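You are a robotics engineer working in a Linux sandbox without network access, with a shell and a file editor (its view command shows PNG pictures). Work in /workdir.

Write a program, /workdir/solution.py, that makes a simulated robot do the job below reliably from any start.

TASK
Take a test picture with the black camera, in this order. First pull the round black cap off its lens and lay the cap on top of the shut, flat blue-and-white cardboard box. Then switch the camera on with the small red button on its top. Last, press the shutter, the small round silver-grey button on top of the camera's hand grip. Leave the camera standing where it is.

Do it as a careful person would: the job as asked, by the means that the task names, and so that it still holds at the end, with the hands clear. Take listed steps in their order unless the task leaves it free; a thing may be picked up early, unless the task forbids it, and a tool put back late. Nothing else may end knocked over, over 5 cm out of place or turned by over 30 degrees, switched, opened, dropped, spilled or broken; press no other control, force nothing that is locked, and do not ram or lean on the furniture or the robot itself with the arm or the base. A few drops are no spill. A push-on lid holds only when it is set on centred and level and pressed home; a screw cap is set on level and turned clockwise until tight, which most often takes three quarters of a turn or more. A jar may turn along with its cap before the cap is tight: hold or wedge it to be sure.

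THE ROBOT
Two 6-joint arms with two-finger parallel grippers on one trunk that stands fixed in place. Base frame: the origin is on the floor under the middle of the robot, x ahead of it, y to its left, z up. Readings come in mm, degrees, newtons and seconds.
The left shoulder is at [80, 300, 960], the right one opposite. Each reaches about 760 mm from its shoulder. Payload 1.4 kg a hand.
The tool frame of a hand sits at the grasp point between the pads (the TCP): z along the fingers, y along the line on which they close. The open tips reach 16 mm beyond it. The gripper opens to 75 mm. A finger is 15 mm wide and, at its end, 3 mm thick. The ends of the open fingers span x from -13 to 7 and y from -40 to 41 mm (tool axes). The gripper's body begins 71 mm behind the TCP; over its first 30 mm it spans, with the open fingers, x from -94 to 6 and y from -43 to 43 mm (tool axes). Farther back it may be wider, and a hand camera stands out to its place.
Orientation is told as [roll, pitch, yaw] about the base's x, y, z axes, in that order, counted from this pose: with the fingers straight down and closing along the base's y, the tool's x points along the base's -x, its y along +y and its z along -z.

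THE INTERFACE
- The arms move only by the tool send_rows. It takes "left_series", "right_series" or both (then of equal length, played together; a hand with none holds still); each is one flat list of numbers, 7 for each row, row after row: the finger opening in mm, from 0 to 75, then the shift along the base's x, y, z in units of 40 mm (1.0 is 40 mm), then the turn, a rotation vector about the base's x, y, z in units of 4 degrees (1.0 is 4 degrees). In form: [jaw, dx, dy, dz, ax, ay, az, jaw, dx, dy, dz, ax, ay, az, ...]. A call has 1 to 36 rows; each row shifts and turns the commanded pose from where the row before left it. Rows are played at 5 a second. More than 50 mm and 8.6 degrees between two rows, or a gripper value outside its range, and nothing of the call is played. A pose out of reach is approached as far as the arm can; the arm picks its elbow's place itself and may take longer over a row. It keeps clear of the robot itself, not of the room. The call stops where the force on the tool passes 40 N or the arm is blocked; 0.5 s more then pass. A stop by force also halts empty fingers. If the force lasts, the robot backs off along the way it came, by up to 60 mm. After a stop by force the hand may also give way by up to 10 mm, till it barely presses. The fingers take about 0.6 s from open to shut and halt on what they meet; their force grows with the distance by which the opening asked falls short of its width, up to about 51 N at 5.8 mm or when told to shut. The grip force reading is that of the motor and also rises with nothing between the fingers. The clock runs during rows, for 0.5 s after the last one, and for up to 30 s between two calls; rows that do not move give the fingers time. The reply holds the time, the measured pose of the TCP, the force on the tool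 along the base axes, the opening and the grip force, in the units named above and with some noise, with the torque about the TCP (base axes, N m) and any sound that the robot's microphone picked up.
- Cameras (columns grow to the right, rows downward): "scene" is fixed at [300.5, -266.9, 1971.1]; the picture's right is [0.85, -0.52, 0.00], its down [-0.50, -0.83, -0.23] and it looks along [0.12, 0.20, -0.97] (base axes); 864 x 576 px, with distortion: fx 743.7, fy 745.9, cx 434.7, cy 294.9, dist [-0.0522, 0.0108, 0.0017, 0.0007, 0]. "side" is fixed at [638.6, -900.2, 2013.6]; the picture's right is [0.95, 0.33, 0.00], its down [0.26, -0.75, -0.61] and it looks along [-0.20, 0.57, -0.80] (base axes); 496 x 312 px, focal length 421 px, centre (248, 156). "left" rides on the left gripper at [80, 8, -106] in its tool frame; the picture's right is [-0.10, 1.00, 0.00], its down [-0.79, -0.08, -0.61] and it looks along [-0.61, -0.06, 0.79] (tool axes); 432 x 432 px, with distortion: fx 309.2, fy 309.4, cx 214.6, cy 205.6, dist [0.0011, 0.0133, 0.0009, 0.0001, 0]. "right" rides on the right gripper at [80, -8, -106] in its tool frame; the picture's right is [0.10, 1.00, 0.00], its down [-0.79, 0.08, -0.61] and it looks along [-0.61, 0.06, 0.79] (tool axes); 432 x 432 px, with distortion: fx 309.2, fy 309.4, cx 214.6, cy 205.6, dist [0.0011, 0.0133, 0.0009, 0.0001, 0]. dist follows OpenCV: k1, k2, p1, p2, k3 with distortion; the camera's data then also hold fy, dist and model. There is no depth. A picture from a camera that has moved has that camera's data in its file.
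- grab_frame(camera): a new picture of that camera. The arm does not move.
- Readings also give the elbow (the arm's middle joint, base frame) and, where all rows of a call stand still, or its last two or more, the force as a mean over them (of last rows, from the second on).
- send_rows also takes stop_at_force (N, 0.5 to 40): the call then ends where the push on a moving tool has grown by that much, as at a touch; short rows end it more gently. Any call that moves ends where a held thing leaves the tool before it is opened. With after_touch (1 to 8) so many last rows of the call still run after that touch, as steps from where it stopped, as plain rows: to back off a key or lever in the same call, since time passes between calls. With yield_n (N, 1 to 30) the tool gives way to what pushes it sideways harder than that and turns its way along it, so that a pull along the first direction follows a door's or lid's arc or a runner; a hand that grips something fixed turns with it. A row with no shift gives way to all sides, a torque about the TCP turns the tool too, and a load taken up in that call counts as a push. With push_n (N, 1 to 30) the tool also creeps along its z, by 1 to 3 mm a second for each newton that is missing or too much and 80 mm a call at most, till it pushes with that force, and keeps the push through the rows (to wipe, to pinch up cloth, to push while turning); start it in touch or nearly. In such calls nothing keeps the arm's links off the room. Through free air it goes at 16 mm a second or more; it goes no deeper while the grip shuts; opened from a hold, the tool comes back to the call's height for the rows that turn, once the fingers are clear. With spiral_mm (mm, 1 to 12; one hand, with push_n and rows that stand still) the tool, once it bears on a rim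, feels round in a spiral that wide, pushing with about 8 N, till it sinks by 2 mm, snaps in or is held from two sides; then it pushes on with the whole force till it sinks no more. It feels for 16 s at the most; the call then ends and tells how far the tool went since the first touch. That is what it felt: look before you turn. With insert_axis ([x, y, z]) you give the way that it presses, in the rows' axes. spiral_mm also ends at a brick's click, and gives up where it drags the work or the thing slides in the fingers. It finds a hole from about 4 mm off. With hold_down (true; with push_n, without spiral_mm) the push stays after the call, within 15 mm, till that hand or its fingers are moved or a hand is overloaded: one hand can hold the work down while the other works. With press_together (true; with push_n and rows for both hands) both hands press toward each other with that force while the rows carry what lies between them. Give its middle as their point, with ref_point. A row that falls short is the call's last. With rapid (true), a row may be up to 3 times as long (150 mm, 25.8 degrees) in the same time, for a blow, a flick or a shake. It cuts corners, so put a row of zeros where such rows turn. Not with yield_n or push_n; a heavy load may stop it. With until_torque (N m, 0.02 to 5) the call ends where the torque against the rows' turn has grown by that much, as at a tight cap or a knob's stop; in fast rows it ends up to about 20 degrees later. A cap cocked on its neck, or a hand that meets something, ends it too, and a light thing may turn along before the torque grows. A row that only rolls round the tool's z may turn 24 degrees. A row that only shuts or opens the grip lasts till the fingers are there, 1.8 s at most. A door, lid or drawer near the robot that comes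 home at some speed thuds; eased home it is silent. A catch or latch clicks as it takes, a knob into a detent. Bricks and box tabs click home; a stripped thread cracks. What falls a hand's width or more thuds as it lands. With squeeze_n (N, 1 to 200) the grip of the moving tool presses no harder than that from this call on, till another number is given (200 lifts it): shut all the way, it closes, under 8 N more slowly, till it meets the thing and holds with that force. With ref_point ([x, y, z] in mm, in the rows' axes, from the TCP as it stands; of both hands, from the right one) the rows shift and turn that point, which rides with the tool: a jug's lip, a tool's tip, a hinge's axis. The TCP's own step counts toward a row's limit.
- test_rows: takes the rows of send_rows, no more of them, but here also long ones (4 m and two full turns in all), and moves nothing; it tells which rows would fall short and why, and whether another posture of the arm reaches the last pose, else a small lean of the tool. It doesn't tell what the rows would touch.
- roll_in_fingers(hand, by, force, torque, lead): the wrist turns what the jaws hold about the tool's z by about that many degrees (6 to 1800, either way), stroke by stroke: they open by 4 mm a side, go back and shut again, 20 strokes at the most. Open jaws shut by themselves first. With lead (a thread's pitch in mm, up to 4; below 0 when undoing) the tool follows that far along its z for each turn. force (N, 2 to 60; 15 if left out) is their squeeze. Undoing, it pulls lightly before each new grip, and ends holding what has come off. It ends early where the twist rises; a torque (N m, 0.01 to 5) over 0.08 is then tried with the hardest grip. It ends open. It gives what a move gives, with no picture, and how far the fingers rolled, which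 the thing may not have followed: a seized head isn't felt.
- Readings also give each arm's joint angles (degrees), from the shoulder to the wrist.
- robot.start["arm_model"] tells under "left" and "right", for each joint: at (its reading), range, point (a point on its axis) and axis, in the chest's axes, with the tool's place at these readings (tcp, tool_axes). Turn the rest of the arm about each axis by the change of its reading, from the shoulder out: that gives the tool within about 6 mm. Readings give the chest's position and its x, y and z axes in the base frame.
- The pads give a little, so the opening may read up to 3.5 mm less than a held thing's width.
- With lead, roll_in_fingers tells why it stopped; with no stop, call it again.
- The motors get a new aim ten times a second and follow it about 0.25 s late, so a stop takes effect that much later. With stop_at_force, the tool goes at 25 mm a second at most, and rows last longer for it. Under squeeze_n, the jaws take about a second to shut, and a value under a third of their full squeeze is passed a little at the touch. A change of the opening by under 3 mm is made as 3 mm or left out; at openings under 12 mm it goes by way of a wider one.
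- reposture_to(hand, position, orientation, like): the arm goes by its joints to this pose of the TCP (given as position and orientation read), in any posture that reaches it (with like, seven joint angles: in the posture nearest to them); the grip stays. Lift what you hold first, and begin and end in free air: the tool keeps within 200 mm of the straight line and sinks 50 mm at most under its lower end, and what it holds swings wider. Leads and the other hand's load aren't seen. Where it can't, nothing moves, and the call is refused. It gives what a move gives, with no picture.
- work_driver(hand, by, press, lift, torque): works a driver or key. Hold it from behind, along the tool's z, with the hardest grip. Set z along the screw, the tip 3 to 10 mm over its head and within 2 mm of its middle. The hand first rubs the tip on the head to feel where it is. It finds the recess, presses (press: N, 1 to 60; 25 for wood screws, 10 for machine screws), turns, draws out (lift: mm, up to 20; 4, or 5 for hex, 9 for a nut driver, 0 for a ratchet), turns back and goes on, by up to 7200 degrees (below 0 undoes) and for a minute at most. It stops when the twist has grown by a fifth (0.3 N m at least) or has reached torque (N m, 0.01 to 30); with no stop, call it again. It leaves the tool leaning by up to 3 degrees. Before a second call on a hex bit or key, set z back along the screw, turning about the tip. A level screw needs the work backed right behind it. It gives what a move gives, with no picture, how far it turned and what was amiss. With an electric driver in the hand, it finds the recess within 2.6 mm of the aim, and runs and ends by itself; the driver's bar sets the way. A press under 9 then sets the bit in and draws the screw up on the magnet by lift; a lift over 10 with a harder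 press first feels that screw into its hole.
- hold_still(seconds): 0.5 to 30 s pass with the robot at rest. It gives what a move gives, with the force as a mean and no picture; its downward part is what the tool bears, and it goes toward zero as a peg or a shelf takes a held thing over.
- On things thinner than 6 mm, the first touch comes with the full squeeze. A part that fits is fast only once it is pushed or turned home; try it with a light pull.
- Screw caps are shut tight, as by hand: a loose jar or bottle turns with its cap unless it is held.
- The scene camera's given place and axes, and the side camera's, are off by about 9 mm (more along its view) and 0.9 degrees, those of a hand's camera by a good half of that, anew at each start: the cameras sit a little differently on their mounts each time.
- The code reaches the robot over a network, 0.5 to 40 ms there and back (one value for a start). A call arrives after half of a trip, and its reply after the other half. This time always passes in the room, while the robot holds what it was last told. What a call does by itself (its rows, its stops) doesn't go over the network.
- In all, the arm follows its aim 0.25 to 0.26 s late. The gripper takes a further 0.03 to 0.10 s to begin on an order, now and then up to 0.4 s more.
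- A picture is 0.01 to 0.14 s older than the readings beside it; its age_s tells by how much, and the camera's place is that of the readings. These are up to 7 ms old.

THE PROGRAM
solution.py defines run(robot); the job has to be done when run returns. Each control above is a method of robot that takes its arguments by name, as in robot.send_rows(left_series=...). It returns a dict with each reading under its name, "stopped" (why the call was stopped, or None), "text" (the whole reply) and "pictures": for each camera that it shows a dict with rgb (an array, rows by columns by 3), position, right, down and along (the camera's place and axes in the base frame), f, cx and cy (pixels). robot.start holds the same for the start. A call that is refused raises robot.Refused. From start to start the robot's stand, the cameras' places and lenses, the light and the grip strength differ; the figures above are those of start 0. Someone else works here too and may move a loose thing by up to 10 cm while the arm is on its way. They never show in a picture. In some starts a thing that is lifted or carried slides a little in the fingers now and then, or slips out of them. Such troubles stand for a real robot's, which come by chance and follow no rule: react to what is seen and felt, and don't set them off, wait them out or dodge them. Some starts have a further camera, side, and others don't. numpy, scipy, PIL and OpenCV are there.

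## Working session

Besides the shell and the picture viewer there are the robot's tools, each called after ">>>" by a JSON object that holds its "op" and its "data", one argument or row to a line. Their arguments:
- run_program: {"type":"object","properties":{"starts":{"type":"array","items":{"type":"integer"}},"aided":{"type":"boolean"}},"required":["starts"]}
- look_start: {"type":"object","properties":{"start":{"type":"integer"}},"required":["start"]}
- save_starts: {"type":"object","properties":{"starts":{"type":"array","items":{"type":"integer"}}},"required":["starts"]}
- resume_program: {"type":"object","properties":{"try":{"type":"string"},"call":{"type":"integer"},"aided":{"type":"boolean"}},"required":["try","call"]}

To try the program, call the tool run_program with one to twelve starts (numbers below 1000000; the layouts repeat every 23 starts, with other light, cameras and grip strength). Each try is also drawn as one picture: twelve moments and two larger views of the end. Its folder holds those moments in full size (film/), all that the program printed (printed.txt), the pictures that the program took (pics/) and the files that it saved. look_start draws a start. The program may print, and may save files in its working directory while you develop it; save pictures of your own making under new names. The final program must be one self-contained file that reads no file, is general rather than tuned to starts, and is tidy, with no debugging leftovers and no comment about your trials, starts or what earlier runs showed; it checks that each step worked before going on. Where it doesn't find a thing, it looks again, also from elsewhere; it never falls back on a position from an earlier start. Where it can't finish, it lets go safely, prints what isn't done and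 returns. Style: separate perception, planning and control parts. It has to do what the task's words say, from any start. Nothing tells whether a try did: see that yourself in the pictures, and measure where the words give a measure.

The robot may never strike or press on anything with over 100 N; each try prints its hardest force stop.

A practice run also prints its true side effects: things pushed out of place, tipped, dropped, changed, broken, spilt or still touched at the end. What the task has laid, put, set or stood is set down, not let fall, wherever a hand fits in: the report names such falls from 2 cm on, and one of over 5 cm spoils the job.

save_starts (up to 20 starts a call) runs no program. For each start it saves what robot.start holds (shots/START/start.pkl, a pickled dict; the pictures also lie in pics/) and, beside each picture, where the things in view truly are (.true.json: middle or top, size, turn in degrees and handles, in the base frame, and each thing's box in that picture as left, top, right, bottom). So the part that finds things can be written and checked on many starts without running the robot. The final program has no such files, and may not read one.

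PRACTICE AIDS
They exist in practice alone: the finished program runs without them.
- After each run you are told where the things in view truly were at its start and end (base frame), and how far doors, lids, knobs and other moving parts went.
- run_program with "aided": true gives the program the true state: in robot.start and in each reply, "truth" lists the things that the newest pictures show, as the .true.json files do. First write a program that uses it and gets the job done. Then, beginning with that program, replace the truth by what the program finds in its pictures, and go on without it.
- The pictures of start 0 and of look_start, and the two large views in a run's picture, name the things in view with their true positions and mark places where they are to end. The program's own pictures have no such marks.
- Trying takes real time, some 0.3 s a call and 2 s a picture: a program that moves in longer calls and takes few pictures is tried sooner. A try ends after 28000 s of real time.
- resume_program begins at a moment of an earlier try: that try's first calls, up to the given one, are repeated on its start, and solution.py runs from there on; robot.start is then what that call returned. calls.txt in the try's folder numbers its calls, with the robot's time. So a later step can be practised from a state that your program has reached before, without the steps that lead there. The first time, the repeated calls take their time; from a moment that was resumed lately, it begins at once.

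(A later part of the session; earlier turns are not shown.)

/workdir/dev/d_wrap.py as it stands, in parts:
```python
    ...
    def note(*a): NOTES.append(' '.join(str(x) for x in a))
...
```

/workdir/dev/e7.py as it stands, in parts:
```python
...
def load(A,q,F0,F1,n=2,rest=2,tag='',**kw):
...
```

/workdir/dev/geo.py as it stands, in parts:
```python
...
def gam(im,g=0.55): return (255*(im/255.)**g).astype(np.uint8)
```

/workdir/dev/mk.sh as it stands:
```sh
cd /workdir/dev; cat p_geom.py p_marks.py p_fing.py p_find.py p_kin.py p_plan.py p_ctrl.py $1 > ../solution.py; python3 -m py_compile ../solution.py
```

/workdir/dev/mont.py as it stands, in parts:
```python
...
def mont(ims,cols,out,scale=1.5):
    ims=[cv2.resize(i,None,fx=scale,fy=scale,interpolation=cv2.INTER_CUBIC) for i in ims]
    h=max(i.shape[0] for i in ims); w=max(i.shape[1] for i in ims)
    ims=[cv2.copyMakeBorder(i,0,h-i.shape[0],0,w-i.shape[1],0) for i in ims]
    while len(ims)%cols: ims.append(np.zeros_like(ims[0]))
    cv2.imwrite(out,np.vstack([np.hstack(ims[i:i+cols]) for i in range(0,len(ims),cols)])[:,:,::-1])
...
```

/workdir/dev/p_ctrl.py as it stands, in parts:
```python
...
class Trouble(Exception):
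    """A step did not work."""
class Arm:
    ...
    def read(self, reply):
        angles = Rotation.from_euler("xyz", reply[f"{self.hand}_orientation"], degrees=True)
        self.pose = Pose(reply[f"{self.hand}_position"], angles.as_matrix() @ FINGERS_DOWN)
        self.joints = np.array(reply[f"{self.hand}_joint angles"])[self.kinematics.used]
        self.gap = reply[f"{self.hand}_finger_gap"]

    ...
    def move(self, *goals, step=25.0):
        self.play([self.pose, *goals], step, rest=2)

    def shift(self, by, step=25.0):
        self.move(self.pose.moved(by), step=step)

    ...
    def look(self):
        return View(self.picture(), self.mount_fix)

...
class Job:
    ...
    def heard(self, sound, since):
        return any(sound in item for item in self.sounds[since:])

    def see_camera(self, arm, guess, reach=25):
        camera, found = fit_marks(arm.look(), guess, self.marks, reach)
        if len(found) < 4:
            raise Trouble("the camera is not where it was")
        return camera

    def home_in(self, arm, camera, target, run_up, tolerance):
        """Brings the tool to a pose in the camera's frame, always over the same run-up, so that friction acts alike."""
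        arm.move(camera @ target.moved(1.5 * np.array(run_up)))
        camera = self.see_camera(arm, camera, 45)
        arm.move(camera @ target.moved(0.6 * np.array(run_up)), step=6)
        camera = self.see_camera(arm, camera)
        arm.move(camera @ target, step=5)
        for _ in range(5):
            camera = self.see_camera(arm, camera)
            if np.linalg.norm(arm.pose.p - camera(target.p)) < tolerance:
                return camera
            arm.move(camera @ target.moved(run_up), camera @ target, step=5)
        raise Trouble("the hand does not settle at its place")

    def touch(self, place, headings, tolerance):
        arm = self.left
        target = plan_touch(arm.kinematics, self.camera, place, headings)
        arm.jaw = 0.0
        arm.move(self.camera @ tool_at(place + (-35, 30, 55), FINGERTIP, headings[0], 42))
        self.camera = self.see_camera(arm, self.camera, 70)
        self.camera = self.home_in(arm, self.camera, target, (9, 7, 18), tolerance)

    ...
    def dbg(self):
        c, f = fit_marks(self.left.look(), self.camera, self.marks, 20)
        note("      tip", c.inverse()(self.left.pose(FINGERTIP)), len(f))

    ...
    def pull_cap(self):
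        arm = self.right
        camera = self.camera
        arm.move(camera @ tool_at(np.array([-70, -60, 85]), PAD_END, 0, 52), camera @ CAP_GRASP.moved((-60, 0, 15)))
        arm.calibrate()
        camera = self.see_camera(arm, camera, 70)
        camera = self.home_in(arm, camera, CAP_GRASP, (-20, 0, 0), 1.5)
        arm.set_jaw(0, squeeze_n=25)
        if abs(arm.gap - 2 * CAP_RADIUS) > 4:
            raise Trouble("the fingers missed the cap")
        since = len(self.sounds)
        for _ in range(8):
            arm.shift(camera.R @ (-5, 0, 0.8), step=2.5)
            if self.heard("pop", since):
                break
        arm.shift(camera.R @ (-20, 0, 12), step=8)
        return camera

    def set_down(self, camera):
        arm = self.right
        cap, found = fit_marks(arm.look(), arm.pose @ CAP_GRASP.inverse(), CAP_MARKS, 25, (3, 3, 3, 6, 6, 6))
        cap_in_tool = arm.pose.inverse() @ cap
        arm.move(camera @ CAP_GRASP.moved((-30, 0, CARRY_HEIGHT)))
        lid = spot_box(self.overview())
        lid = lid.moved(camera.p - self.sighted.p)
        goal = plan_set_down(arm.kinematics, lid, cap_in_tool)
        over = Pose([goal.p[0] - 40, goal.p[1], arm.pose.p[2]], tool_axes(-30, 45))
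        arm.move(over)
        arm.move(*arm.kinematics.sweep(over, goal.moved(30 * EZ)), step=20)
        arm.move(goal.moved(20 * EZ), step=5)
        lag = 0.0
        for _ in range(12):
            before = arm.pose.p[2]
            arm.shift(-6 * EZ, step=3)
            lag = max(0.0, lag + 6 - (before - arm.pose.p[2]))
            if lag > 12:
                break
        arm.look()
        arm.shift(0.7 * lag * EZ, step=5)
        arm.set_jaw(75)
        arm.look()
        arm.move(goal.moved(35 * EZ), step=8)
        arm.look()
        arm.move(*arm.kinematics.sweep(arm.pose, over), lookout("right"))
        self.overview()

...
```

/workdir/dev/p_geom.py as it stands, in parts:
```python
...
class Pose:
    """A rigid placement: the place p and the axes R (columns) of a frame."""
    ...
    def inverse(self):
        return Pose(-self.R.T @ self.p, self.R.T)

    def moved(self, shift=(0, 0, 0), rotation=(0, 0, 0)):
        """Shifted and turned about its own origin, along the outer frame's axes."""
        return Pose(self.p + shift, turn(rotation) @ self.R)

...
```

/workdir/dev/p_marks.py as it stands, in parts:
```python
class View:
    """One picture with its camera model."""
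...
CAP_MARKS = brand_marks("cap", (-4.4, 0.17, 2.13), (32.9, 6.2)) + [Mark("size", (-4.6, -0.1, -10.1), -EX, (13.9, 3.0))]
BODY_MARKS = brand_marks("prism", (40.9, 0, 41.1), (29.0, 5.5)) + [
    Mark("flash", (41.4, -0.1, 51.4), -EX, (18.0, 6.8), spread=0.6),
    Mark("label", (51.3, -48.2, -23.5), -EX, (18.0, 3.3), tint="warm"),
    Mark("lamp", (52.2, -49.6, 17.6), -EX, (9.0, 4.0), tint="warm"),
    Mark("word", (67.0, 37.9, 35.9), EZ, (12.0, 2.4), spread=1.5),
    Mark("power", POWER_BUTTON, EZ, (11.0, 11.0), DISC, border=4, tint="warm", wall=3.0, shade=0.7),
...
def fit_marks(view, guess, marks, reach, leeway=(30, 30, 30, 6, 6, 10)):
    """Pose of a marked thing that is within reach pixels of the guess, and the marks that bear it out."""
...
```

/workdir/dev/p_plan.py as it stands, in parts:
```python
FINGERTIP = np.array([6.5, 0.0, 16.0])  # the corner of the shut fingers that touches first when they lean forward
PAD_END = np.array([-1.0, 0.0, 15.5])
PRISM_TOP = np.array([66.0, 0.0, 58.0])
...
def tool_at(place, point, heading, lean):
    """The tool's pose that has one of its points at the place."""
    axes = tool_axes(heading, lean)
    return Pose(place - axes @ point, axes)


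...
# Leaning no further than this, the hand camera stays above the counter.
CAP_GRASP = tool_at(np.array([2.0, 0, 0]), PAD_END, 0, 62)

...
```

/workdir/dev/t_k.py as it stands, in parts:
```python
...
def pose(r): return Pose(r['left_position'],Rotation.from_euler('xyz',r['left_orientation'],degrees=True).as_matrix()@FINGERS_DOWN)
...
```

```bash
cd /workdir/dev; sed -n '9,90p' ../runs/012_start2/notes.txt | sed -e "s/('box', [^)]*), //" | cut -c1-175 | grep -v '^  *File\|^    [a-zA-Z~]'; cat ../runs/012_start2/calls.txt | tail -18 | cut -c1-200
```

```text
6 l hold_camera/move t 11.5 at [ 442.1   47.1 1058. ] F [-5.2  3.  -4. ] gap 0.0 q [ 30.  19.  70.  54.  78. -16.]  
7   pic left hold_camera/see_camera/look  [('cap', [435.0, -12.0, 937.0], -90.0, 90), ('camera', [501.0, -10.0, 948.0], -90.0, 0)]
      fit_marks ((([439.8, -21.9, 943.7]), ([-1.3, -4.4, -1.1])), 10)
8 l hold_camera/move t 13.8 at [ 472.2    8.1 1037.6] F [-5.   4.  -2.1] gap 0.0 q [ 33.  26.  65.  48.  78. -17.]  
9   pic left hold_camera/see_camera/look  [('camera', [501.0, -10.0, 948.0], -90.0, 0), ('cap', [435.0, -12.0, 937.0], -90.0, 90)]
      fit_marks ((([439.1, -22.1, 942.8]), ([-1.4, -4.6, -1. ])), 9)
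10 l hold_camera/move t 16.8 at [ 499.3  -20.3 1032.7] F [ 1.8 -0.9  1.9] gap 0.0 q [ 34.  35.  54.  50.  80. -16.]  
11 l hold_camera/move t 18.4 at [ 498.8  -18.7 1021. ] F [ 4.8 -3.1  4. ] gap 0.0 q [ 34.  34.  57.  47.  80. -16.]  
12   pic left hold_camera/dbg/look  [('camera', [501.0, -10.0, 948.0], -90.0, 0), ('cap', [435.0, -12.0, 937.0], -90.0, 90)]
      fit_marks ((([439. , -21.3, 942.1]), ([-1.9, -4.6, -1. ])), 6)
      tip [69.  -2.4 57.2] 6
13 l hold_camera/bear_down t 20.6 at [ 497.6  -18.7 1017.6] F [-1.9  0.8  6.4] gap 0.0 q [ 34.  35.  58.  47.  80. -16.]  
14   pic left hold_camera/dbg/look  [('camera', [501.0, -10.0, 948.0], -90.0, 0), ('cap', [435.0, -12.0, 937.0], -90.0, 90)]
      fit_marks ((([436.9, -20.4, 938.9]), ([-1.5, -4.1, -1. ])), 6)
      tip [69.2 -2.7 57.5] 6
15 r pull_cap/move t 24.3 at [365.2 -19.5 962.4] F [-0.8  0.3  1.2] gap 74.9 q [ 59.   6. 123.   2. 144.  34.]  
16   pic right pull_cap/calibrate  [('camera', [501.0, -10.0, 948.0], -90.0, 0), ('cap', [435.0, -12.0, 937.0], -90.0, 90)]
      fit_fingers (([3.4, 3.6, 0.4]), np.float64(0.65))
17   pic right pull_cap/see_camera/look  [('camera', [501.0, -10.0, 948.0], -90.0, 0), ('cap', [435.0, -12.0, 937.0], -90.0, 90)]
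      fit_marks ((([443. , -19.6, 930.9]), ([-4.2, -0.4, -0.1])), 8)
18 r pull_cap/home_in/move t 26.1 at [398.9 -20.9 934.2] F [-2.2 -3.5  0.3] gap 74.9 q [ 54.  14. 118.   2. 138.  29.]  
19   pic right pull_cap/home_in/see_camera/look  [('cap', [435.0, -12.0, 937.0], -90.0, 90), ('camera', [501.0, -10.0, 948.0], -90.0, 0)]
      fit_marks ((([444.1, -18.4, 931.7]), ([-4. , -0.3, -0.1])), 6)
20 r pull_cap/home_in/move t 27.9 at [420.1 -18.7 935.3] F [-2.8 -2.7  0.5] gap 74.9 q [ 51.  16. 115.   1. 135.  28.]  
21   pic right pull_cap/home_in/see_camera/look  [('cap', [435.0, -12.0, 937.0], -90.0, 90), ('camera', [501.0, -10.0, 948.0], -90.0, 0)]
      fit_marks ((([443.4, -18.1, 931.6]), ([-4.2,  0. , -0.1])), 6)
22 r pull_cap/home_in/move t 29.7 at [432.4 -15.6 940.7] F [-2.6 -2.6 -0.2] gap 74.9 q [ 50.  17. 112.   1. 134.  26.]  
23   pic right pull_cap/home_in/see_camera/look  [('cap', [435.0, -12.0, 937.0], -90.0, 90), ('camera', [501.0, -10.0, 948.0], -90.0, 0)]
      fit_marks ((([443.5, -18.5, 932. ]), ([-4.3,  0.1, -0.1])), 5)
24 r pull_cap/home_in/move t 32.8 at [429.7 -19.3 935.3] F [-3.3 -3.   0.3] gap 74.9 q [ 50.  17. 112.   2. 135.  26.]  
25   pic right pull_cap/home_in/see_camera/look  [('cap', [435.0, -12.0, 937.0], -90.0, 90), ('camera', [501.0, -10.0, 948.0], -90.0, 0)]
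      fit_marks ((([443.8, -17.9, 931.9]), ([-4.2,  0. ,  0.1])), 6)
26 r pull_cap/home_in/move t 35.7 at [432.5 -17.7 938.5] F [-3.  -2.1  0.4] gap 74.9 q [ 50.  17. 112.   1. 134.  26.]  
27   pic right pull_cap/home_in/see_camera/look  [('cap', [435.0, -12.0, 937.0], -90.0, 90), ('camera', [501.0, -10.0, 948.0], -90.0, 0)]
      fit_marks ((([443.7, -18. , 931.8]), ([-4.2,  0.1,  0.1])), 6)
28 r pull_cap/set_jaw t 38.4 at [434.6 -17.  940.5] F [-0.9  0.9  1.2] gap 58.5 q [ 50.  17. 112.   1. 134.  26.]  
29 r pull_cap/shift/move t 39.9 at [433.4 -15.8 940.6] F [3.5 4.  0.9] gap 58.5 q [ 50.  17. 112.   1. 134.  26.]  
30 r pull_cap/shift/move t 41.4 at [432.7 -15.6 940.6] F [ 7.3  5.4 -0.8] gap 58.5 q [ 50.  17. 112.   1. 134.  26.]  
31 r pull_cap/shift/move t 43.0 at [430.8 -16.1 940.8] F [ 8.4  4.4 -1.3] gap 58.5 q [ 50.  17. 113.   0. 134.  26.]  
32 r pull_cap/shift/move t 44.5 at [426.9 -16.8 940.8] F [ 8.6  4.  -2.3] gap 58.5 q [ 51.  16. 114.   0. 135.  26.]  
33 r pull_cap/shift/move t 46.0 at [422.5 -18.1 940.9] F [ 8.9  4.  -2. ] gap 58.5 q [ 51.  15. 114.   1. 136.  27.]  
34 r pull_cap/shift/move t 47.6 at [416.9 -19.4 941. ] F [ 9.8  2.8 -3. ] gap 58.5 q [ 52.  15. 115.   2. 136.  28.]  
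35 r pull_cap/shift/move t 49.1 at [412.5 -19.6 941.2] F [ 8.8 -0.2 -3.4] gap 58.5 q [ 52.  14. 115.   2. 137.  29.]  
36 r pull_cap/shift/move t 50.7 at [407.8 -20.4 941.4] F [10.7  3.6 -3.5] gap 58.5 q [ 53.  14. 116.   3. 137.  30.]  
37 r pull_cap/shift/move t 52.2 at [389.8 -22.1 953.3] F [10.6  1.4 -4.5] gap 58.5 q [ 55.  11. 116.   8. 140.  33.]  pop
38   pic left look  [('cap', [392.0, -18.0, 949.0], -93.0, 84), ('camera', [459.0, -19.0, 952.0], -93.0, 7)]
39 l lift_finger/bear_down t 54.2 at [ 492.6  -17.6 1021.2] F [-3.9  2.4 -1.5] gap 0.0 q [ 34.  33.  59.  47.  80. -15.]  
40 l lift_finger/shift/move t 55.9 at [ 495.6  -19.2 1068.5] F [-3.5  2.4 -2.3] gap 0.0 q [ 34.  39.  39.  61.  80. -16.]  
41 l move t 59.5 at [ 331.1  250.8 1085.8] F [ 1.2 -1.7  2.4] gap 0.0 q [ 15. -26. 108.  54. 100.  10.]  
42   pic right set_down/look  [('cap', [379.0, -13.0, 945.0], -91.0, 84), ('camera', [445.0, -12.0, 951.0], -91.0, 5)]
      fit_marks ((([386.4, -18.5, 942.6]), ([-5.4, -1.5, -0.8])), 3)
43 r set_down/move t 61.3 at [ 383.9   -1.9 1063.4] F [ 1.5  2.4 -0.9] gap 39.9 q [ 57.   9.  92.  35. 137.  32.] stopped in row 5 (right hand): the held thing left the tool; 
Traceback (most recent call last):
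<run_path>.Trouble: the right arm was stopped: stopped in row 5 (right hand): the held thing left the tool; the commanded pose is now the measured one

26 35.7 s send_rows
27 35.7 s grab_frame
28 38.4 s send_rows
29 39.9 s send_rows
30 41.4 s send_rows
31 43.0 s send_rows
32 44.5 s send_rows
33 46.0 s send_rows
34 47.6 s send_rows
35 49.1 s send_rows
36 50.7 s send_rows
37 52.2 s send_rows
38 52.2 s grab_frame
39 54.2 s send_rows
40 55.9 s send_rows
41 59.5 s send_rows
42 59.5 s grab_frame
43 61.3 s send_rows
```

View /workdir/runs/012_start2/film.png

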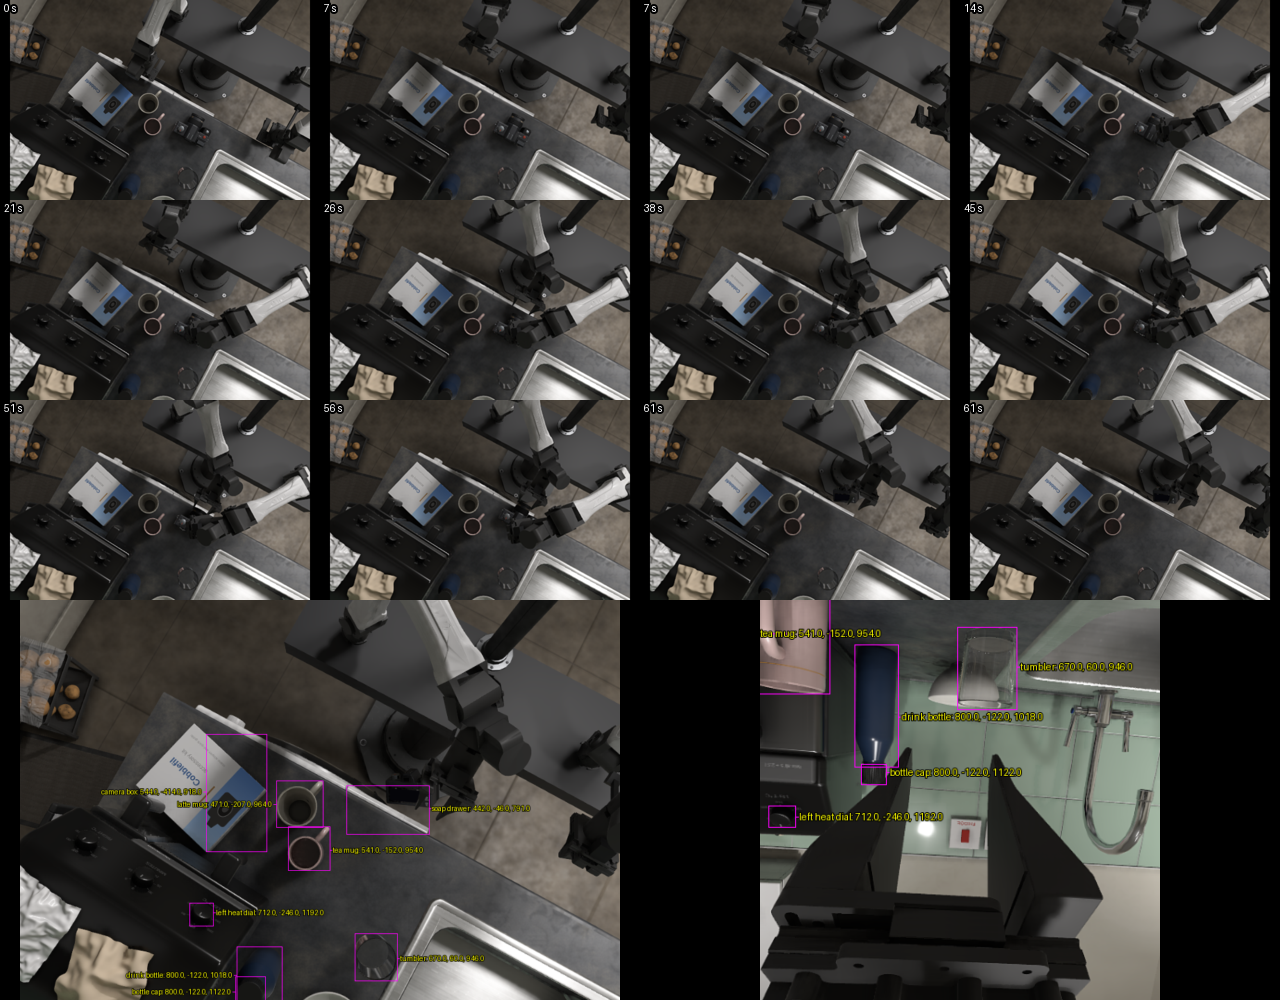

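```bash
cd /workdir/dev; cat > v4.py <<'EOF'
exec(''.join(open(f).read() for f in('p_geom.py','p_marks.py','p_fing.py','p_find.py','p_kin.py','p_plan.py')))
import pickle
from mont import *
np.set_printoptions(precision=1,suppress=True,linewidth=200)
L=pickle.load(open('../runs/007_start2/log.pkl','rb')); ims=[]
for r in L:
    if r['cam']=='right' and r['tag'] in('at','gripped','pull'):
        v=View(r['pictures']['right'],Pose(*r['fix'])); tool=Pose(*r['tool'])
        g=tool@tool_at(np.array([3.5,0,0]),PAD_END,0,70).inverse()
        p,f=fit_marks(v,g,CAP_MARKS+(BODY_MARKS if r['tag']!='pull' else []),20)
        print(r['tag'],p.inverse()(tool(PAD_END)),len(f),r['gap'],[(t['name'][-3:],t['centre']) for t in r['truth'] if t['name'] in('lens cap','camera')])
        if r['tag']=='gripped': ims.append(gam(r['pictures']['right']['rgb'],.55)[::-1,::-1][170:400,80:350])
    if r['cam']=='left' and r['tag']=='pulled': ims.append(gam(r['pictures']['left']['rgb'],.55)[::-1,::-1][200:,160:])
L=pickle.load(open('../runs/012_start2/log.pkl','rb'))
for r in L:
    if r['n'] in(42,): ims.append(gam(r['pictures']['right']['rgb'],.55)[::-1,::-1][170:400,80:350])
    if r['n'] in(38,): ims.append(gam(r['pictures']['left']['rgb'],.55)[::-1,::-1][200:,160:])
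mont(ims,2,'z.png',2.6)
EOF
python3 v4.py; grep -A1 'r pull' ../runs/007_start2/notes.txt | cut -c1-120 | grep -v '^--' | head -12
```

```text
at [3.6 0.2 0.2] 5 74.9 [('cap', [440.0, -17.0, 937.0]), ('era', [505.0, -14.0, 948.0])]
gripped [4.3 0.1 0.2] 5 58.5 [('cap', [440.0, -16.0, 937.0]), ('era', [505.0, -14.0, 948.0])]
pull [3.8 0.4 0.4] 3 58.5 [('cap', [440.0, -16.0, 937.0]), ('era', [505.0, -14.0, 948.0])]
pull [3.7 0.4 0.4] 3 58.5 [('cap', [440.0, -16.0, 937.0]), ('era', [505.0, -14.0, 948.0])]
pull [3.6 0.  0.4] 3 58.1 [('cap', [439.0, -17.0, 937.0]), ('era', [505.0, -14.0, 948.0])]
pull [4.  0.  0.4] 3 57.8 [('cap', [430.0, -17.0, 933.0]), ('era', [505.0, -14.0, 948.0])]
pull [4.  0.1 0.6] 3 57.8 [('cap', [427.0, -16.0, 933.0]), ('era', [505.0, -14.0, 948.0])]
pull [4.  0.3 0.5] 3 57.8 [('cap', [422.0, -16.0, 933.0]), ('era', [505.0, -14.0, 948.0])]
pull [3.9 0.4 0.6] 3 57.8 [('cap', [419.0, -15.0, 932.0]), ('era', [505.0, -14.0, 948.0])]
pull [ 3.6 -0.1  0.6] 3 57.8 [('cap', [415.0, -15.0, 932.0]), ('era', [505.0, -14.0, 948.0])]
pull [3.5 0.2 0.4] 3 57.8 [('cap', [410.0, -14.0, 933.0]), ('era', [505.0, -14.0, 948.0])]
r pull t 28.6 at [435.6 -19.4 936.3] miss [-2.5 -1.6 -0.3] [-0.  -0.  -0.3] F [-1.   0.2  0.4] gap 58.5 20.8 q [ 51.  17
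    L [ 511.5  -33.6 1011.3] [ 0.  -1.   9.2]
r pull t 30.2 at [435.2 -19.1 936.4] miss [-3.6 -0.3 -0.1] [-0.1 -0.   0. ] F [4.3 2.7 1.6] gap 58.5 20.7 q [ 51.  17. 1
    L [ 511.5  -33.7 1011.4] [ 0.6 -0.3  9.3]
r pull t 31.8 at [434.4 -19.5 936.4] miss [-3.2  0.4  0. ] [-0.1  0.4  0.2] F [ 5.9  3.4 -0.5] gap 58.1 21.0 q [ 51.  17
    L [ 511.2  -33.9 1011.3] [ 0.1 -0.5  8.1]
r pull t 33.4 at [426.5 -19.9 933. ] miss [3.9 0.4 3.4] [ 0.2 -0.6 -0.1] F [ 3.2  3.  -0.4] gap 57.8 21.9 q [ 52.  17. 1
    L [ 511.3  -33.9 1011.3] [ 0.2 -0.8  7.9]
r pull t 34.9 at [422.8 -19.1 933.3] miss [-0.3 -0.8 -0.3] [-0.1 -0.1 -0.2] F [2.2 2.9 0.1] gap 57.8 21.2 q [ 52.  16. 1
    L [ 511.3  -33.9 1011.2] [ 0.7 -1.8  8.6]
r pull t 36.5 at [418.5 -19.5 932.5] miss [0.3 0.4 0.8] [-0.   0.1  0.1] F [ 2.4  3.2 -0.4] gap 57.8 22.2 q [ 53.  16. 1
    L [ 511.3  -33.9 1011.2] [ 1.1 -1.1  8.5]
```

View /workdir/dev/z.png

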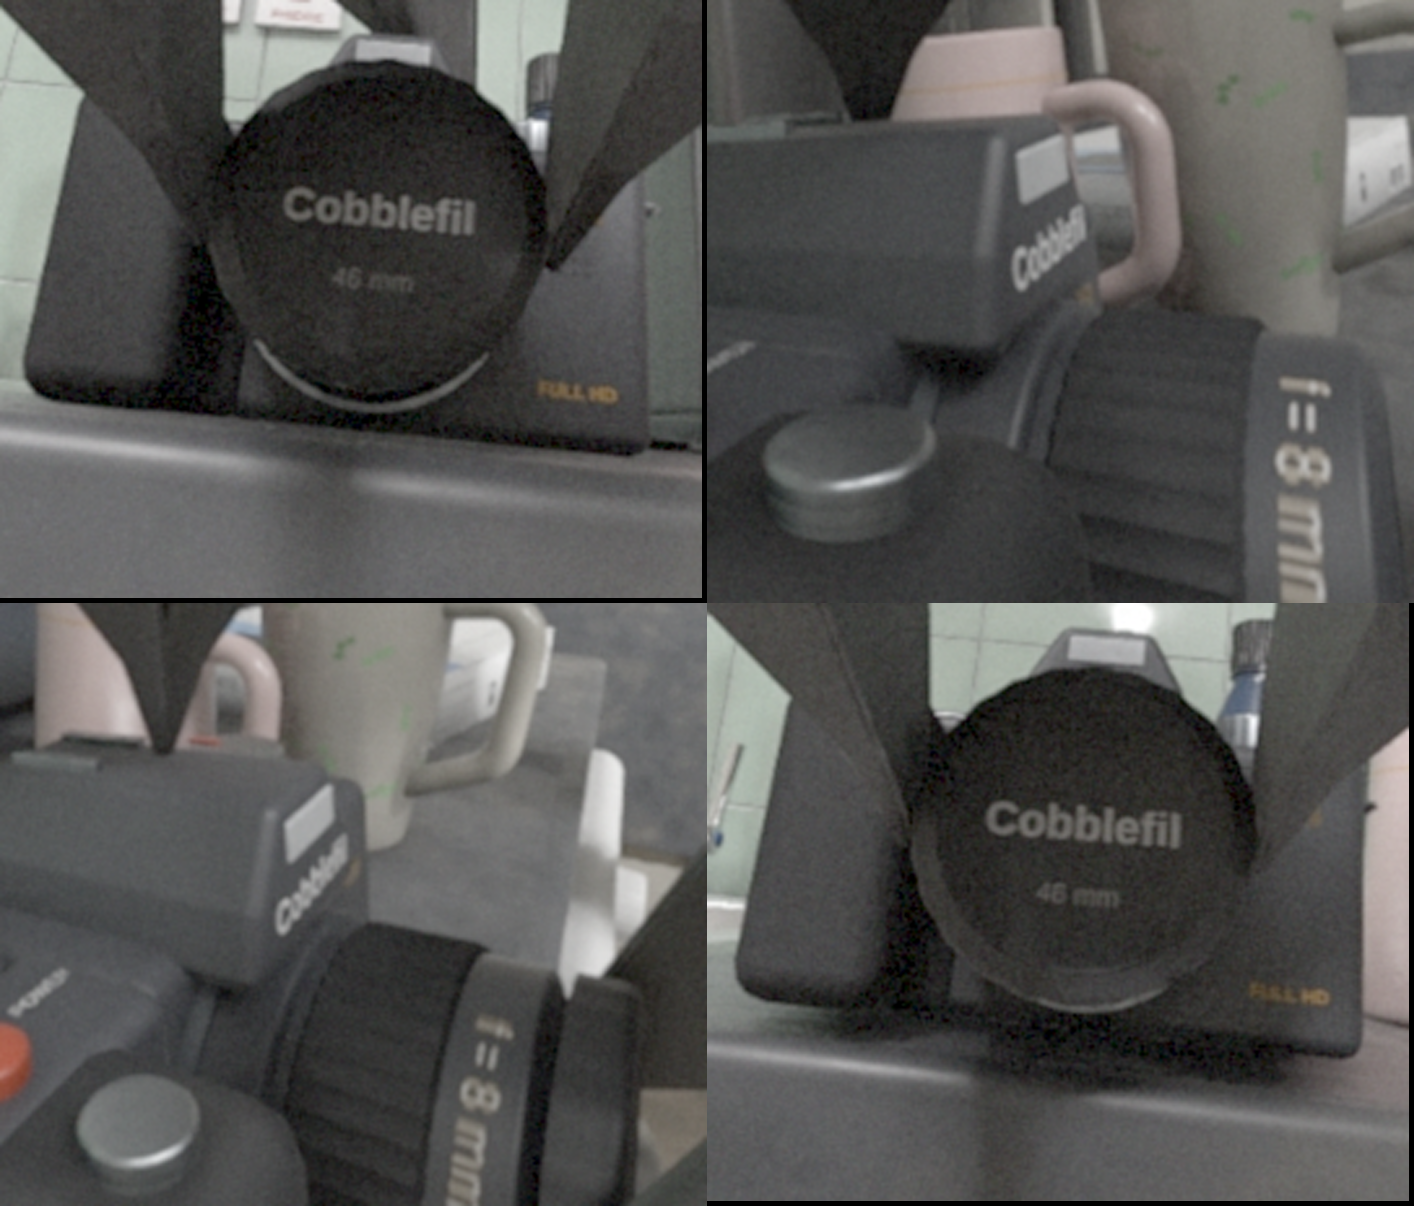

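```bash
cd /workdir/dev; python3 - <<'EOF'
s=open('p_plan.py').read()
s=s.replace("PAD_END = np.array([-1.0, 0.0, 15.5])","PAD_CORNER = np.array([-7.0, 0.0, 15.5])  # the corner of the pads that reaches furthest onto the cap")
s=s.replace("CAP_GRASP = tool_at(np.array([2.0, 0, 0]), PAD_END, 0, 62)","CAP_GRASP = tool_at(np.array([2.5, 0, 1.0]), PAD_CORNER, 0, 60)")
open('p_plan.py','w').write(s)
s=open('p_ctrl.py').read()
s=s.replace("PAD_END","PAD_CORNER")
a=s.index("        since = len(self.sounds)\n        for _ in range(8):"); b=s.index("    def set_down")
s=s[:a]+'''        camera = self.see_camera(arm, camera)
        note("      corner", camera.inverse()(arm.pose(PAD_CORNER)))
        since, gripped = len(self.sounds), arm.pose
        for _ in range(12):
            arm.shift(camera.R @ (-3, 0, 0.4), step=3)
            if self.heard("pop", since):
                break
            if np.linalg.norm(arm.pose.p - gripped.p) > 8:
                raise Trouble("the camera follows the cap")
        arm.move(gripped.moved(camera.R @ (-18, 0, 2)), step=6)
        self.dbg()
        arm.look()
        arm.shift(camera.R @ (-10, 0, 12), step=8)
        return camera

'''+s[b:]
open('p_ctrl.py','w').write(s)
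EOF
sh mk.sh d_wrap.py
```

```text
(no output)
```

>>> {"op": "run_program", "data": {
  "starts": [2],
  "aided": true
}}

```text
start 2: the program ran to its end; ended at 48 s after 36 calls; force stops 0; side effects: camera is still touched; camera lens is still touched; camera/cap is still touched; picture: runs/013_start2/film.png
truly, at the start (base frame, mm): lens focus ring middle [457.0, -12.0, 937.0], turned to 0.0 degrees (shut 0.0, open 90.0); camera box middle [544.0, -414.0, 918.0], turned -104.0 degrees; camera power button middle [497.0, 42.0, 973.0], slid to -0.0 (shut 0.0, open 2.0); shutter button middle [474.0, 42.0, 973.0], slid to -0.0 (shut 0.0, open 2.0); rinse button middle [377.0, -296.0, 754.0], slid to -0.0 (shut 0.0, open 2.0); start button middle [377.0, -339.0, 756.0], slid to -0.0 (shut 0.0, open 2.0); soak button middle [377.0, -259.0, 754.0], slid to -0.0 (shut 0.0, open 2.0); hot button middle [377.0, -222.0, 754.0], slid to -0.0 (shut 0.0, open 2.0); program dial middle [369.0, -461.0, 771.0], turned to 0.0 degrees (shut 0.0, open 324.0); latte mug middle [471.0, -207.0, 964.0], turned 166.0 degrees; camera box lid middle [544.0, -414.0, 939.0], turned to -0.0 degrees (shut 0.0, open 150.0); tea mug middle [541.0, -152.0, 954.0], turned 167.0 degrees; soap drawer middle [442.0, -46.0, 791.0], slid to 0.0 (shut 0.0, open 190.0); lens cap middle [435.0, -12.0, 937.0], turned -90.0 degrees; mode dial middle [512.0, -54.0, 978.0], turned to 0.0 degrees (shut 0.0, open 200.0); camera battery middle [524.0, 39.0, 962.0], turned -90.0 degrees
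truly, at the end (base frame, mm): lens focus ring middle [450.0, -13.0, 937.0], turned to -0.0 degrees (shut 0.0, open 90.0); camera box middle [544.0, -414.0, 918.0], turned -104.0 degrees; camera power button middle [491.0, 40.0, 973.0], slid to -0.0 (shut 0.0, open 2.0); shutter button middle [468.0, 40.0, 973.0], slid to -0.0 (shut 0.0, open 2.0); lens cap middle [428.0, -13.0, 937.0], turned -91.0 degrees; mode dial middle [505.0, -56.0, 978.0], turned to 0.0 degrees (shut 0.0, open 200.0); camera middle [494.0, -12.0, 948.0], turned -91.0 degrees; camera battery middle [518.0, 37.0, 962.0], turned -91.0 degrees; soap drawer middle [442.0, -46.0, 791.0], slid to 0.0 (shut 0.0, open 190.0); tea mug middle [541.0, -152.0, 954.0], turned 167.0 degrees; latte mug middle [471.0, -207.0, 964.0], turned 166.0 degrees; tumbler middle [670.0, 60.0, 946.0], turned -90.0 degrees; drink bottle middle [800.0, -122.0, 1018.0], turned -70.0 degrees; bottle cap middle [800.0, -122.0, 1122.0], turned -70.0 degrees; cereal bowl middle [840.0, 45.0, 934.0], turned -90.0 degrees; left fryer drawer middle [728.0, -291.0, 992.0], slid to 0.0 (shut 0.0, open 200.0)
truly, parts that move: lens focus ring turns from 0 (shut) to 90 (open) degrees: 0 at the start, 0 to 0 on the way, -0 at the end; camera power button slides from 0 (shut) to 2 (open) mm: -0 at the start, -0 to -0 on the way, -0 at the end; shutter button slides from 0 (shut) to 2 (open) mm: -0 at the start, -0 to -0 on the way, -0 at the end; rinse button slides from 0 (shut) to 2 (open) mm: -0 at the start, -0 to -0 on the way, -0 at the end; start button slides from 0 (shut) to 2 (open) mm: -0 at the start, -0 to -0 on the way, -0 at the end; soak button slides from 0 (shut) to 2 (open) mm: -0 at the start, -0 to -0 on the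 way, -0 at the end; hot button slides from 0 (shut) to 2 (open) mm: -0 at the start, -0 to -0 on the way, -0 at the end; program dial turns from 0 (shut) to 324 (open) degrees: 0 at the start, 0 to 0 on the way, 0 at the end
EXC Trouble('the camera follows the cap') (703, 'pull_cap')
```

```bash
cd /workdir/dev; cat > nt.sh <<'EOF'
# usage: nt.sh run from to
awk -v a=$2 -v b=$3 '/^[0-9]+ /{n=$1} n>=a&&n<=b' /workdir/runs/$1/notes.txt | grep -v '^  *File\|^    [a-zA-Z~]\|^  *~\|^Traceback' | grep -v "^[0-9]*   pic" | sed -e 's/np.float64//; s/[()]//g; s/  */ /g' | cut -c1-165
EOF
sh nt.sh 013_start2 12 40
```

```text
 fit_marks [438.5, -21.6, 942.8], [-1.8, -4.6, -0.9], 6
 tip [67.9 -2. 56.8] 6
13 l hold_camera/bear_down t 20.7 at [ 496.1 -18.4 1017.9] F [ 1.5 -1.5 7.7] gap 0.0 q [ 34. 34. 58. 47. 80. -16.] 
 fit_marks [436.6, -20.8, 939.7], [-1.5, -4.2, -1. ], 6
 tip [68. -2.1 57.1] 6
15 r pull_cap/move t 24.3 at [362.4 -20.2 958. ] F [-0.7 0.2 1. ] gap 74.9 q [ 59. 6. 122. 6. 142. 36.] 
 fit_fingers [3.8, 3.7, 0.2], 0.63
 fit_marks [443.1, -19.1, 931. ], [-4.1, -0.4, -0.1], 8
18 r pull_cap/home_in/move t 26.1 at [396.6 -21.1 930.1] F [-1.9 -3.6 0.1] gap 74.9 q [ 54. 14. 117. 5. 136. 31.] 
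 fit_marks [443.3, -17.7, 931.7], [-4. , -0.3, -0.1], 6
20 r pull_cap/home_in/move t 28.0 at [417.9 -18.1 933.4] F [-2.2 -2. 0.8] gap 74.9 q [ 51. 16. 114. 4. 134. 29.] 
 fit_marks [443.3, -17.9, 931.8], [-4.2, -0.1, 0. ], 6
22 r pull_cap/home_in/move t 29.7 at [430.1 -15.5 936.5] F [-2.7 -2.7 -0.3] gap 74.9 q [ 50. 18. 111. 4. 133. 28.] 
 fit_marks [443.3, -18.2, 932.2], [-4.2, 0. , -0.1], 6
24 r pull_cap/home_in/move t 32.8 at [427.3 -19.1 932.3] F [-3.1 -2.5 0.3] gap 74.9 q [ 50. 17. 111. 5. 133. 28.] 
 fit_marks [443.1, -17.9, 931.6], [-4.3, 0.1, 0.2], 6
26 r pull_cap/home_in/move t 35.7 at [429.3 -18.3 934.8] F [-2.5 -1.8 -0.8] gap 74.9 q [ 50. 17. 111. 5. 133. 28.] 
 fit_marks [443. , -18.1, 931.8], [-4.2, 0.1, 0.2], 6
28 r pull_cap/set_jaw t 38.4 at [431.3 -17.3 935.9] F [-2.2 -1. 1.1] gap 58.5 q [ 50. 18. 111. 5. 133. 27.] 
 fit_marks [443.2, -17.6, 931.7], [-4.2, 0.1, -0.4], 5
 corner [5. 0. 2.6]
30 r pull_cap/shift/move t 39.9 at [430.8 -16.6 936.2] F [1.6 0.9 0.8] gap 58.5 q [ 50. 18. 111. 5. 133. 27.] 
31 r pull_cap/shift/move t 41.2 at [430.1 -15.8 936.1] F [3.5 2.4 0.7] gap 58.5 q [ 50. 18. 111. 5. 133. 27.] 
32 r pull_cap/shift/move t 42.5 at [429.6 -15.4 936.1] F [ 5.1 3.2 -0.1] gap 58.5 q [ 50. 18. 111. 4. 133. 28.] 
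33 r pull_cap/shift/move t 43.9 at [429.4 -15.3 936.1] F [ 6.9 4.7 -0.8] gap 58.5 q [ 50. 17. 111. 4. 133. 27.] 
34 r pull_cap/shift/move t 45.2 at [427.1 -16.4 936.2] F [ 7.4 3.9 -0.7] gap 58.5 q [ 50. 17. 112. 4. 134. 28.] 
35 r pull_cap/shift/move t 46.6 at [424.7 -16.7 936.4] F [ 8.2 3.8 -0.9] gap 58.5 q [ 50. 17. 112. 4. 134. 28.] 
36 r pull_cap/shift/move t 47.9 at [422.6 -16.7 936.5] F [ 8.4 3.9 -2.1] gap 58.5 q [ 51. 16. 112. 4. 134. 28.] 
<run_path>.Trouble: the camera follows the cap
```

```bash
cd /workdir/dev; sed -i 's/CAP_GRASP = tool_at(np.array(\[2.5, 0, 1.0\])/CAP_GRASP = tool_at(np.array([0.3, 0, 0.0])/' p_plan.py; sh mk.sh d_wrap.py
```

```text
(no output)
```

>>> {"op": "run_program", "data": {
  "starts": [2],
  "aided": true
}}

```text
start 2: the program ran to its end; ended at 131 s after 96 calls; force stops 0; side effects: none; picture: runs/014_start2/film.png
truly, at the start (base frame, mm): lens focus ring middle [457.0, -12.0, 937.0], turned to 0.0 degrees (shut 0.0, open 90.0); camera box middle [544.0, -414.0, 918.0], turned -104.0 degrees; camera power button middle [497.0, 42.0, 973.0], slid to -0.0 (shut 0.0, open 2.0); shutter button middle [474.0, 42.0, 973.0], slid to -0.0 (shut 0.0, open 2.0); rinse button middle [377.0, -296.0, 754.0], slid to -0.0 (shut 0.0, open 2.0); start button middle [377.0, -339.0, 756.0], slid to -0.0 (shut 0.0, open 2.0); soak button middle [377.0, -259.0, 754.0], slid to -0.0 (shut 0.0, open 2.0); hot button middle [377.0, -222.0, 754.0], slid to -0.0 (shut 0.0, open 2.0); program dial middle [369.0, -461.0, 771.0], turned to 0.0 degrees (shut 0.0, open 324.0); latte mug middle [471.0, -207.0, 964.0], turned 166.0 degrees; camera box lid middle [544.0, -414.0, 939.0], turned to -0.0 degrees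 (shut 0.0, open 150.0); tea mug middle [541.0, -152.0, 954.0], turned 167.0 degrees; soap drawer middle [442.0, -46.0, 791.0], slid to 0.0 (shut 0.0, open 190.0); lens cap middle [435.0, -12.0, 937.0], turned -90.0 degrees; mode dial middle [512.0, -54.0, 978.0], turned to 0.0 degrees (shut 0.0, open 200.0); camera battery middle [524.0, 39.0, 962.0], turned -90.0 degrees
truly, at the end (base frame, mm): lens focus ring middle [457.0, -12.0, 937.0], turned to 0.0 degrees (shut 0.0, open 90.0); camera box middle [544.0, -414.0, 918.0], turned -104.0 degrees; camera power button middle [497.0, 42.0, 973.0], slid to -0.0 (shut 0.0, open 2.0); shutter button middle [474.0, 42.0, 973.0], slid to -0.0 (shut 0.0, open 2.0); latte mug middle [471.0, -207.0, 964.0], turned 166.0 degrees; tea mug middle [541.0, -152.0, 954.0], turned 167.0 degrees; mode dial middle [512.0, -54.0, 978.0], turned to 0.0 degrees (shut 0.0, open 200.0); lens cap middle [523.0, -426.0, 944.0], turned 133.0 degrees; camera battery middle [525.0, 39.0, 962.0], turned -90.0 degrees; camera box lid middle [544.0, -414.0, 939.0], turned to -0.0 degrees (shut 0.0, open 150.0); camera middle [501.0, -10.0, 948.0], turned -90.0 degrees; soap drawer middle [442.0, -46.0, 791.0], slid to 0.0 (shut 0.0, open 190.0); program dial middle [369.0, -461.0, 771.0], turned to 0.0 degrees (shut 0.0, open 324.0); left heat dial middle [712.0, -246.0, 1192.0], turned to 0.0 degrees (shut 0.0, open 300.0); fryer timer dial middle [706.0, -354.0, 1192.0], turned to 0.0 degrees (shut 0.0, open 300.0); left fryer drawer middle [728.0, -291.0, 992.0], slid to 0.0 (shut 0.0, open 200.0)
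truly, parts that move: lens focus ring turns from 0 (shut) to 90 (open) degrees: 0 at the start, 0 to 0.1 on the way, 0 at the end; camera power button slides from 0 (shut) to 2 (open) mm: -0 at the start, -0 to 2 on the way, -0 at the end; shutter button slides from 0 (shut) to 2 (open) mm: -0 at the start, -0 to 2 on the way, -0 at the end; rinse button slides from 0 (shut) to 2 (open) mm: -0 at the start, -0 to -0 on the way, -0 at the end; start button slides from 0 (shut) to 2 (open) mm: -0 at the start, -0 to -0 on the way, -0 at the end; soak button slides from 0 (shut) to 2 (open) mm: -0 at the start, -0 to -0 on the way, -0 at the end; hot button slides from 0 (shut) to 2 (open) mm: -0 at the start, -0 to -0 on the way, -0 at the end; program dial turns from 0 (shut) to 324 (open) degrees: 0 at the start, 0 to 0 on the way, 0 at the end
True True
```

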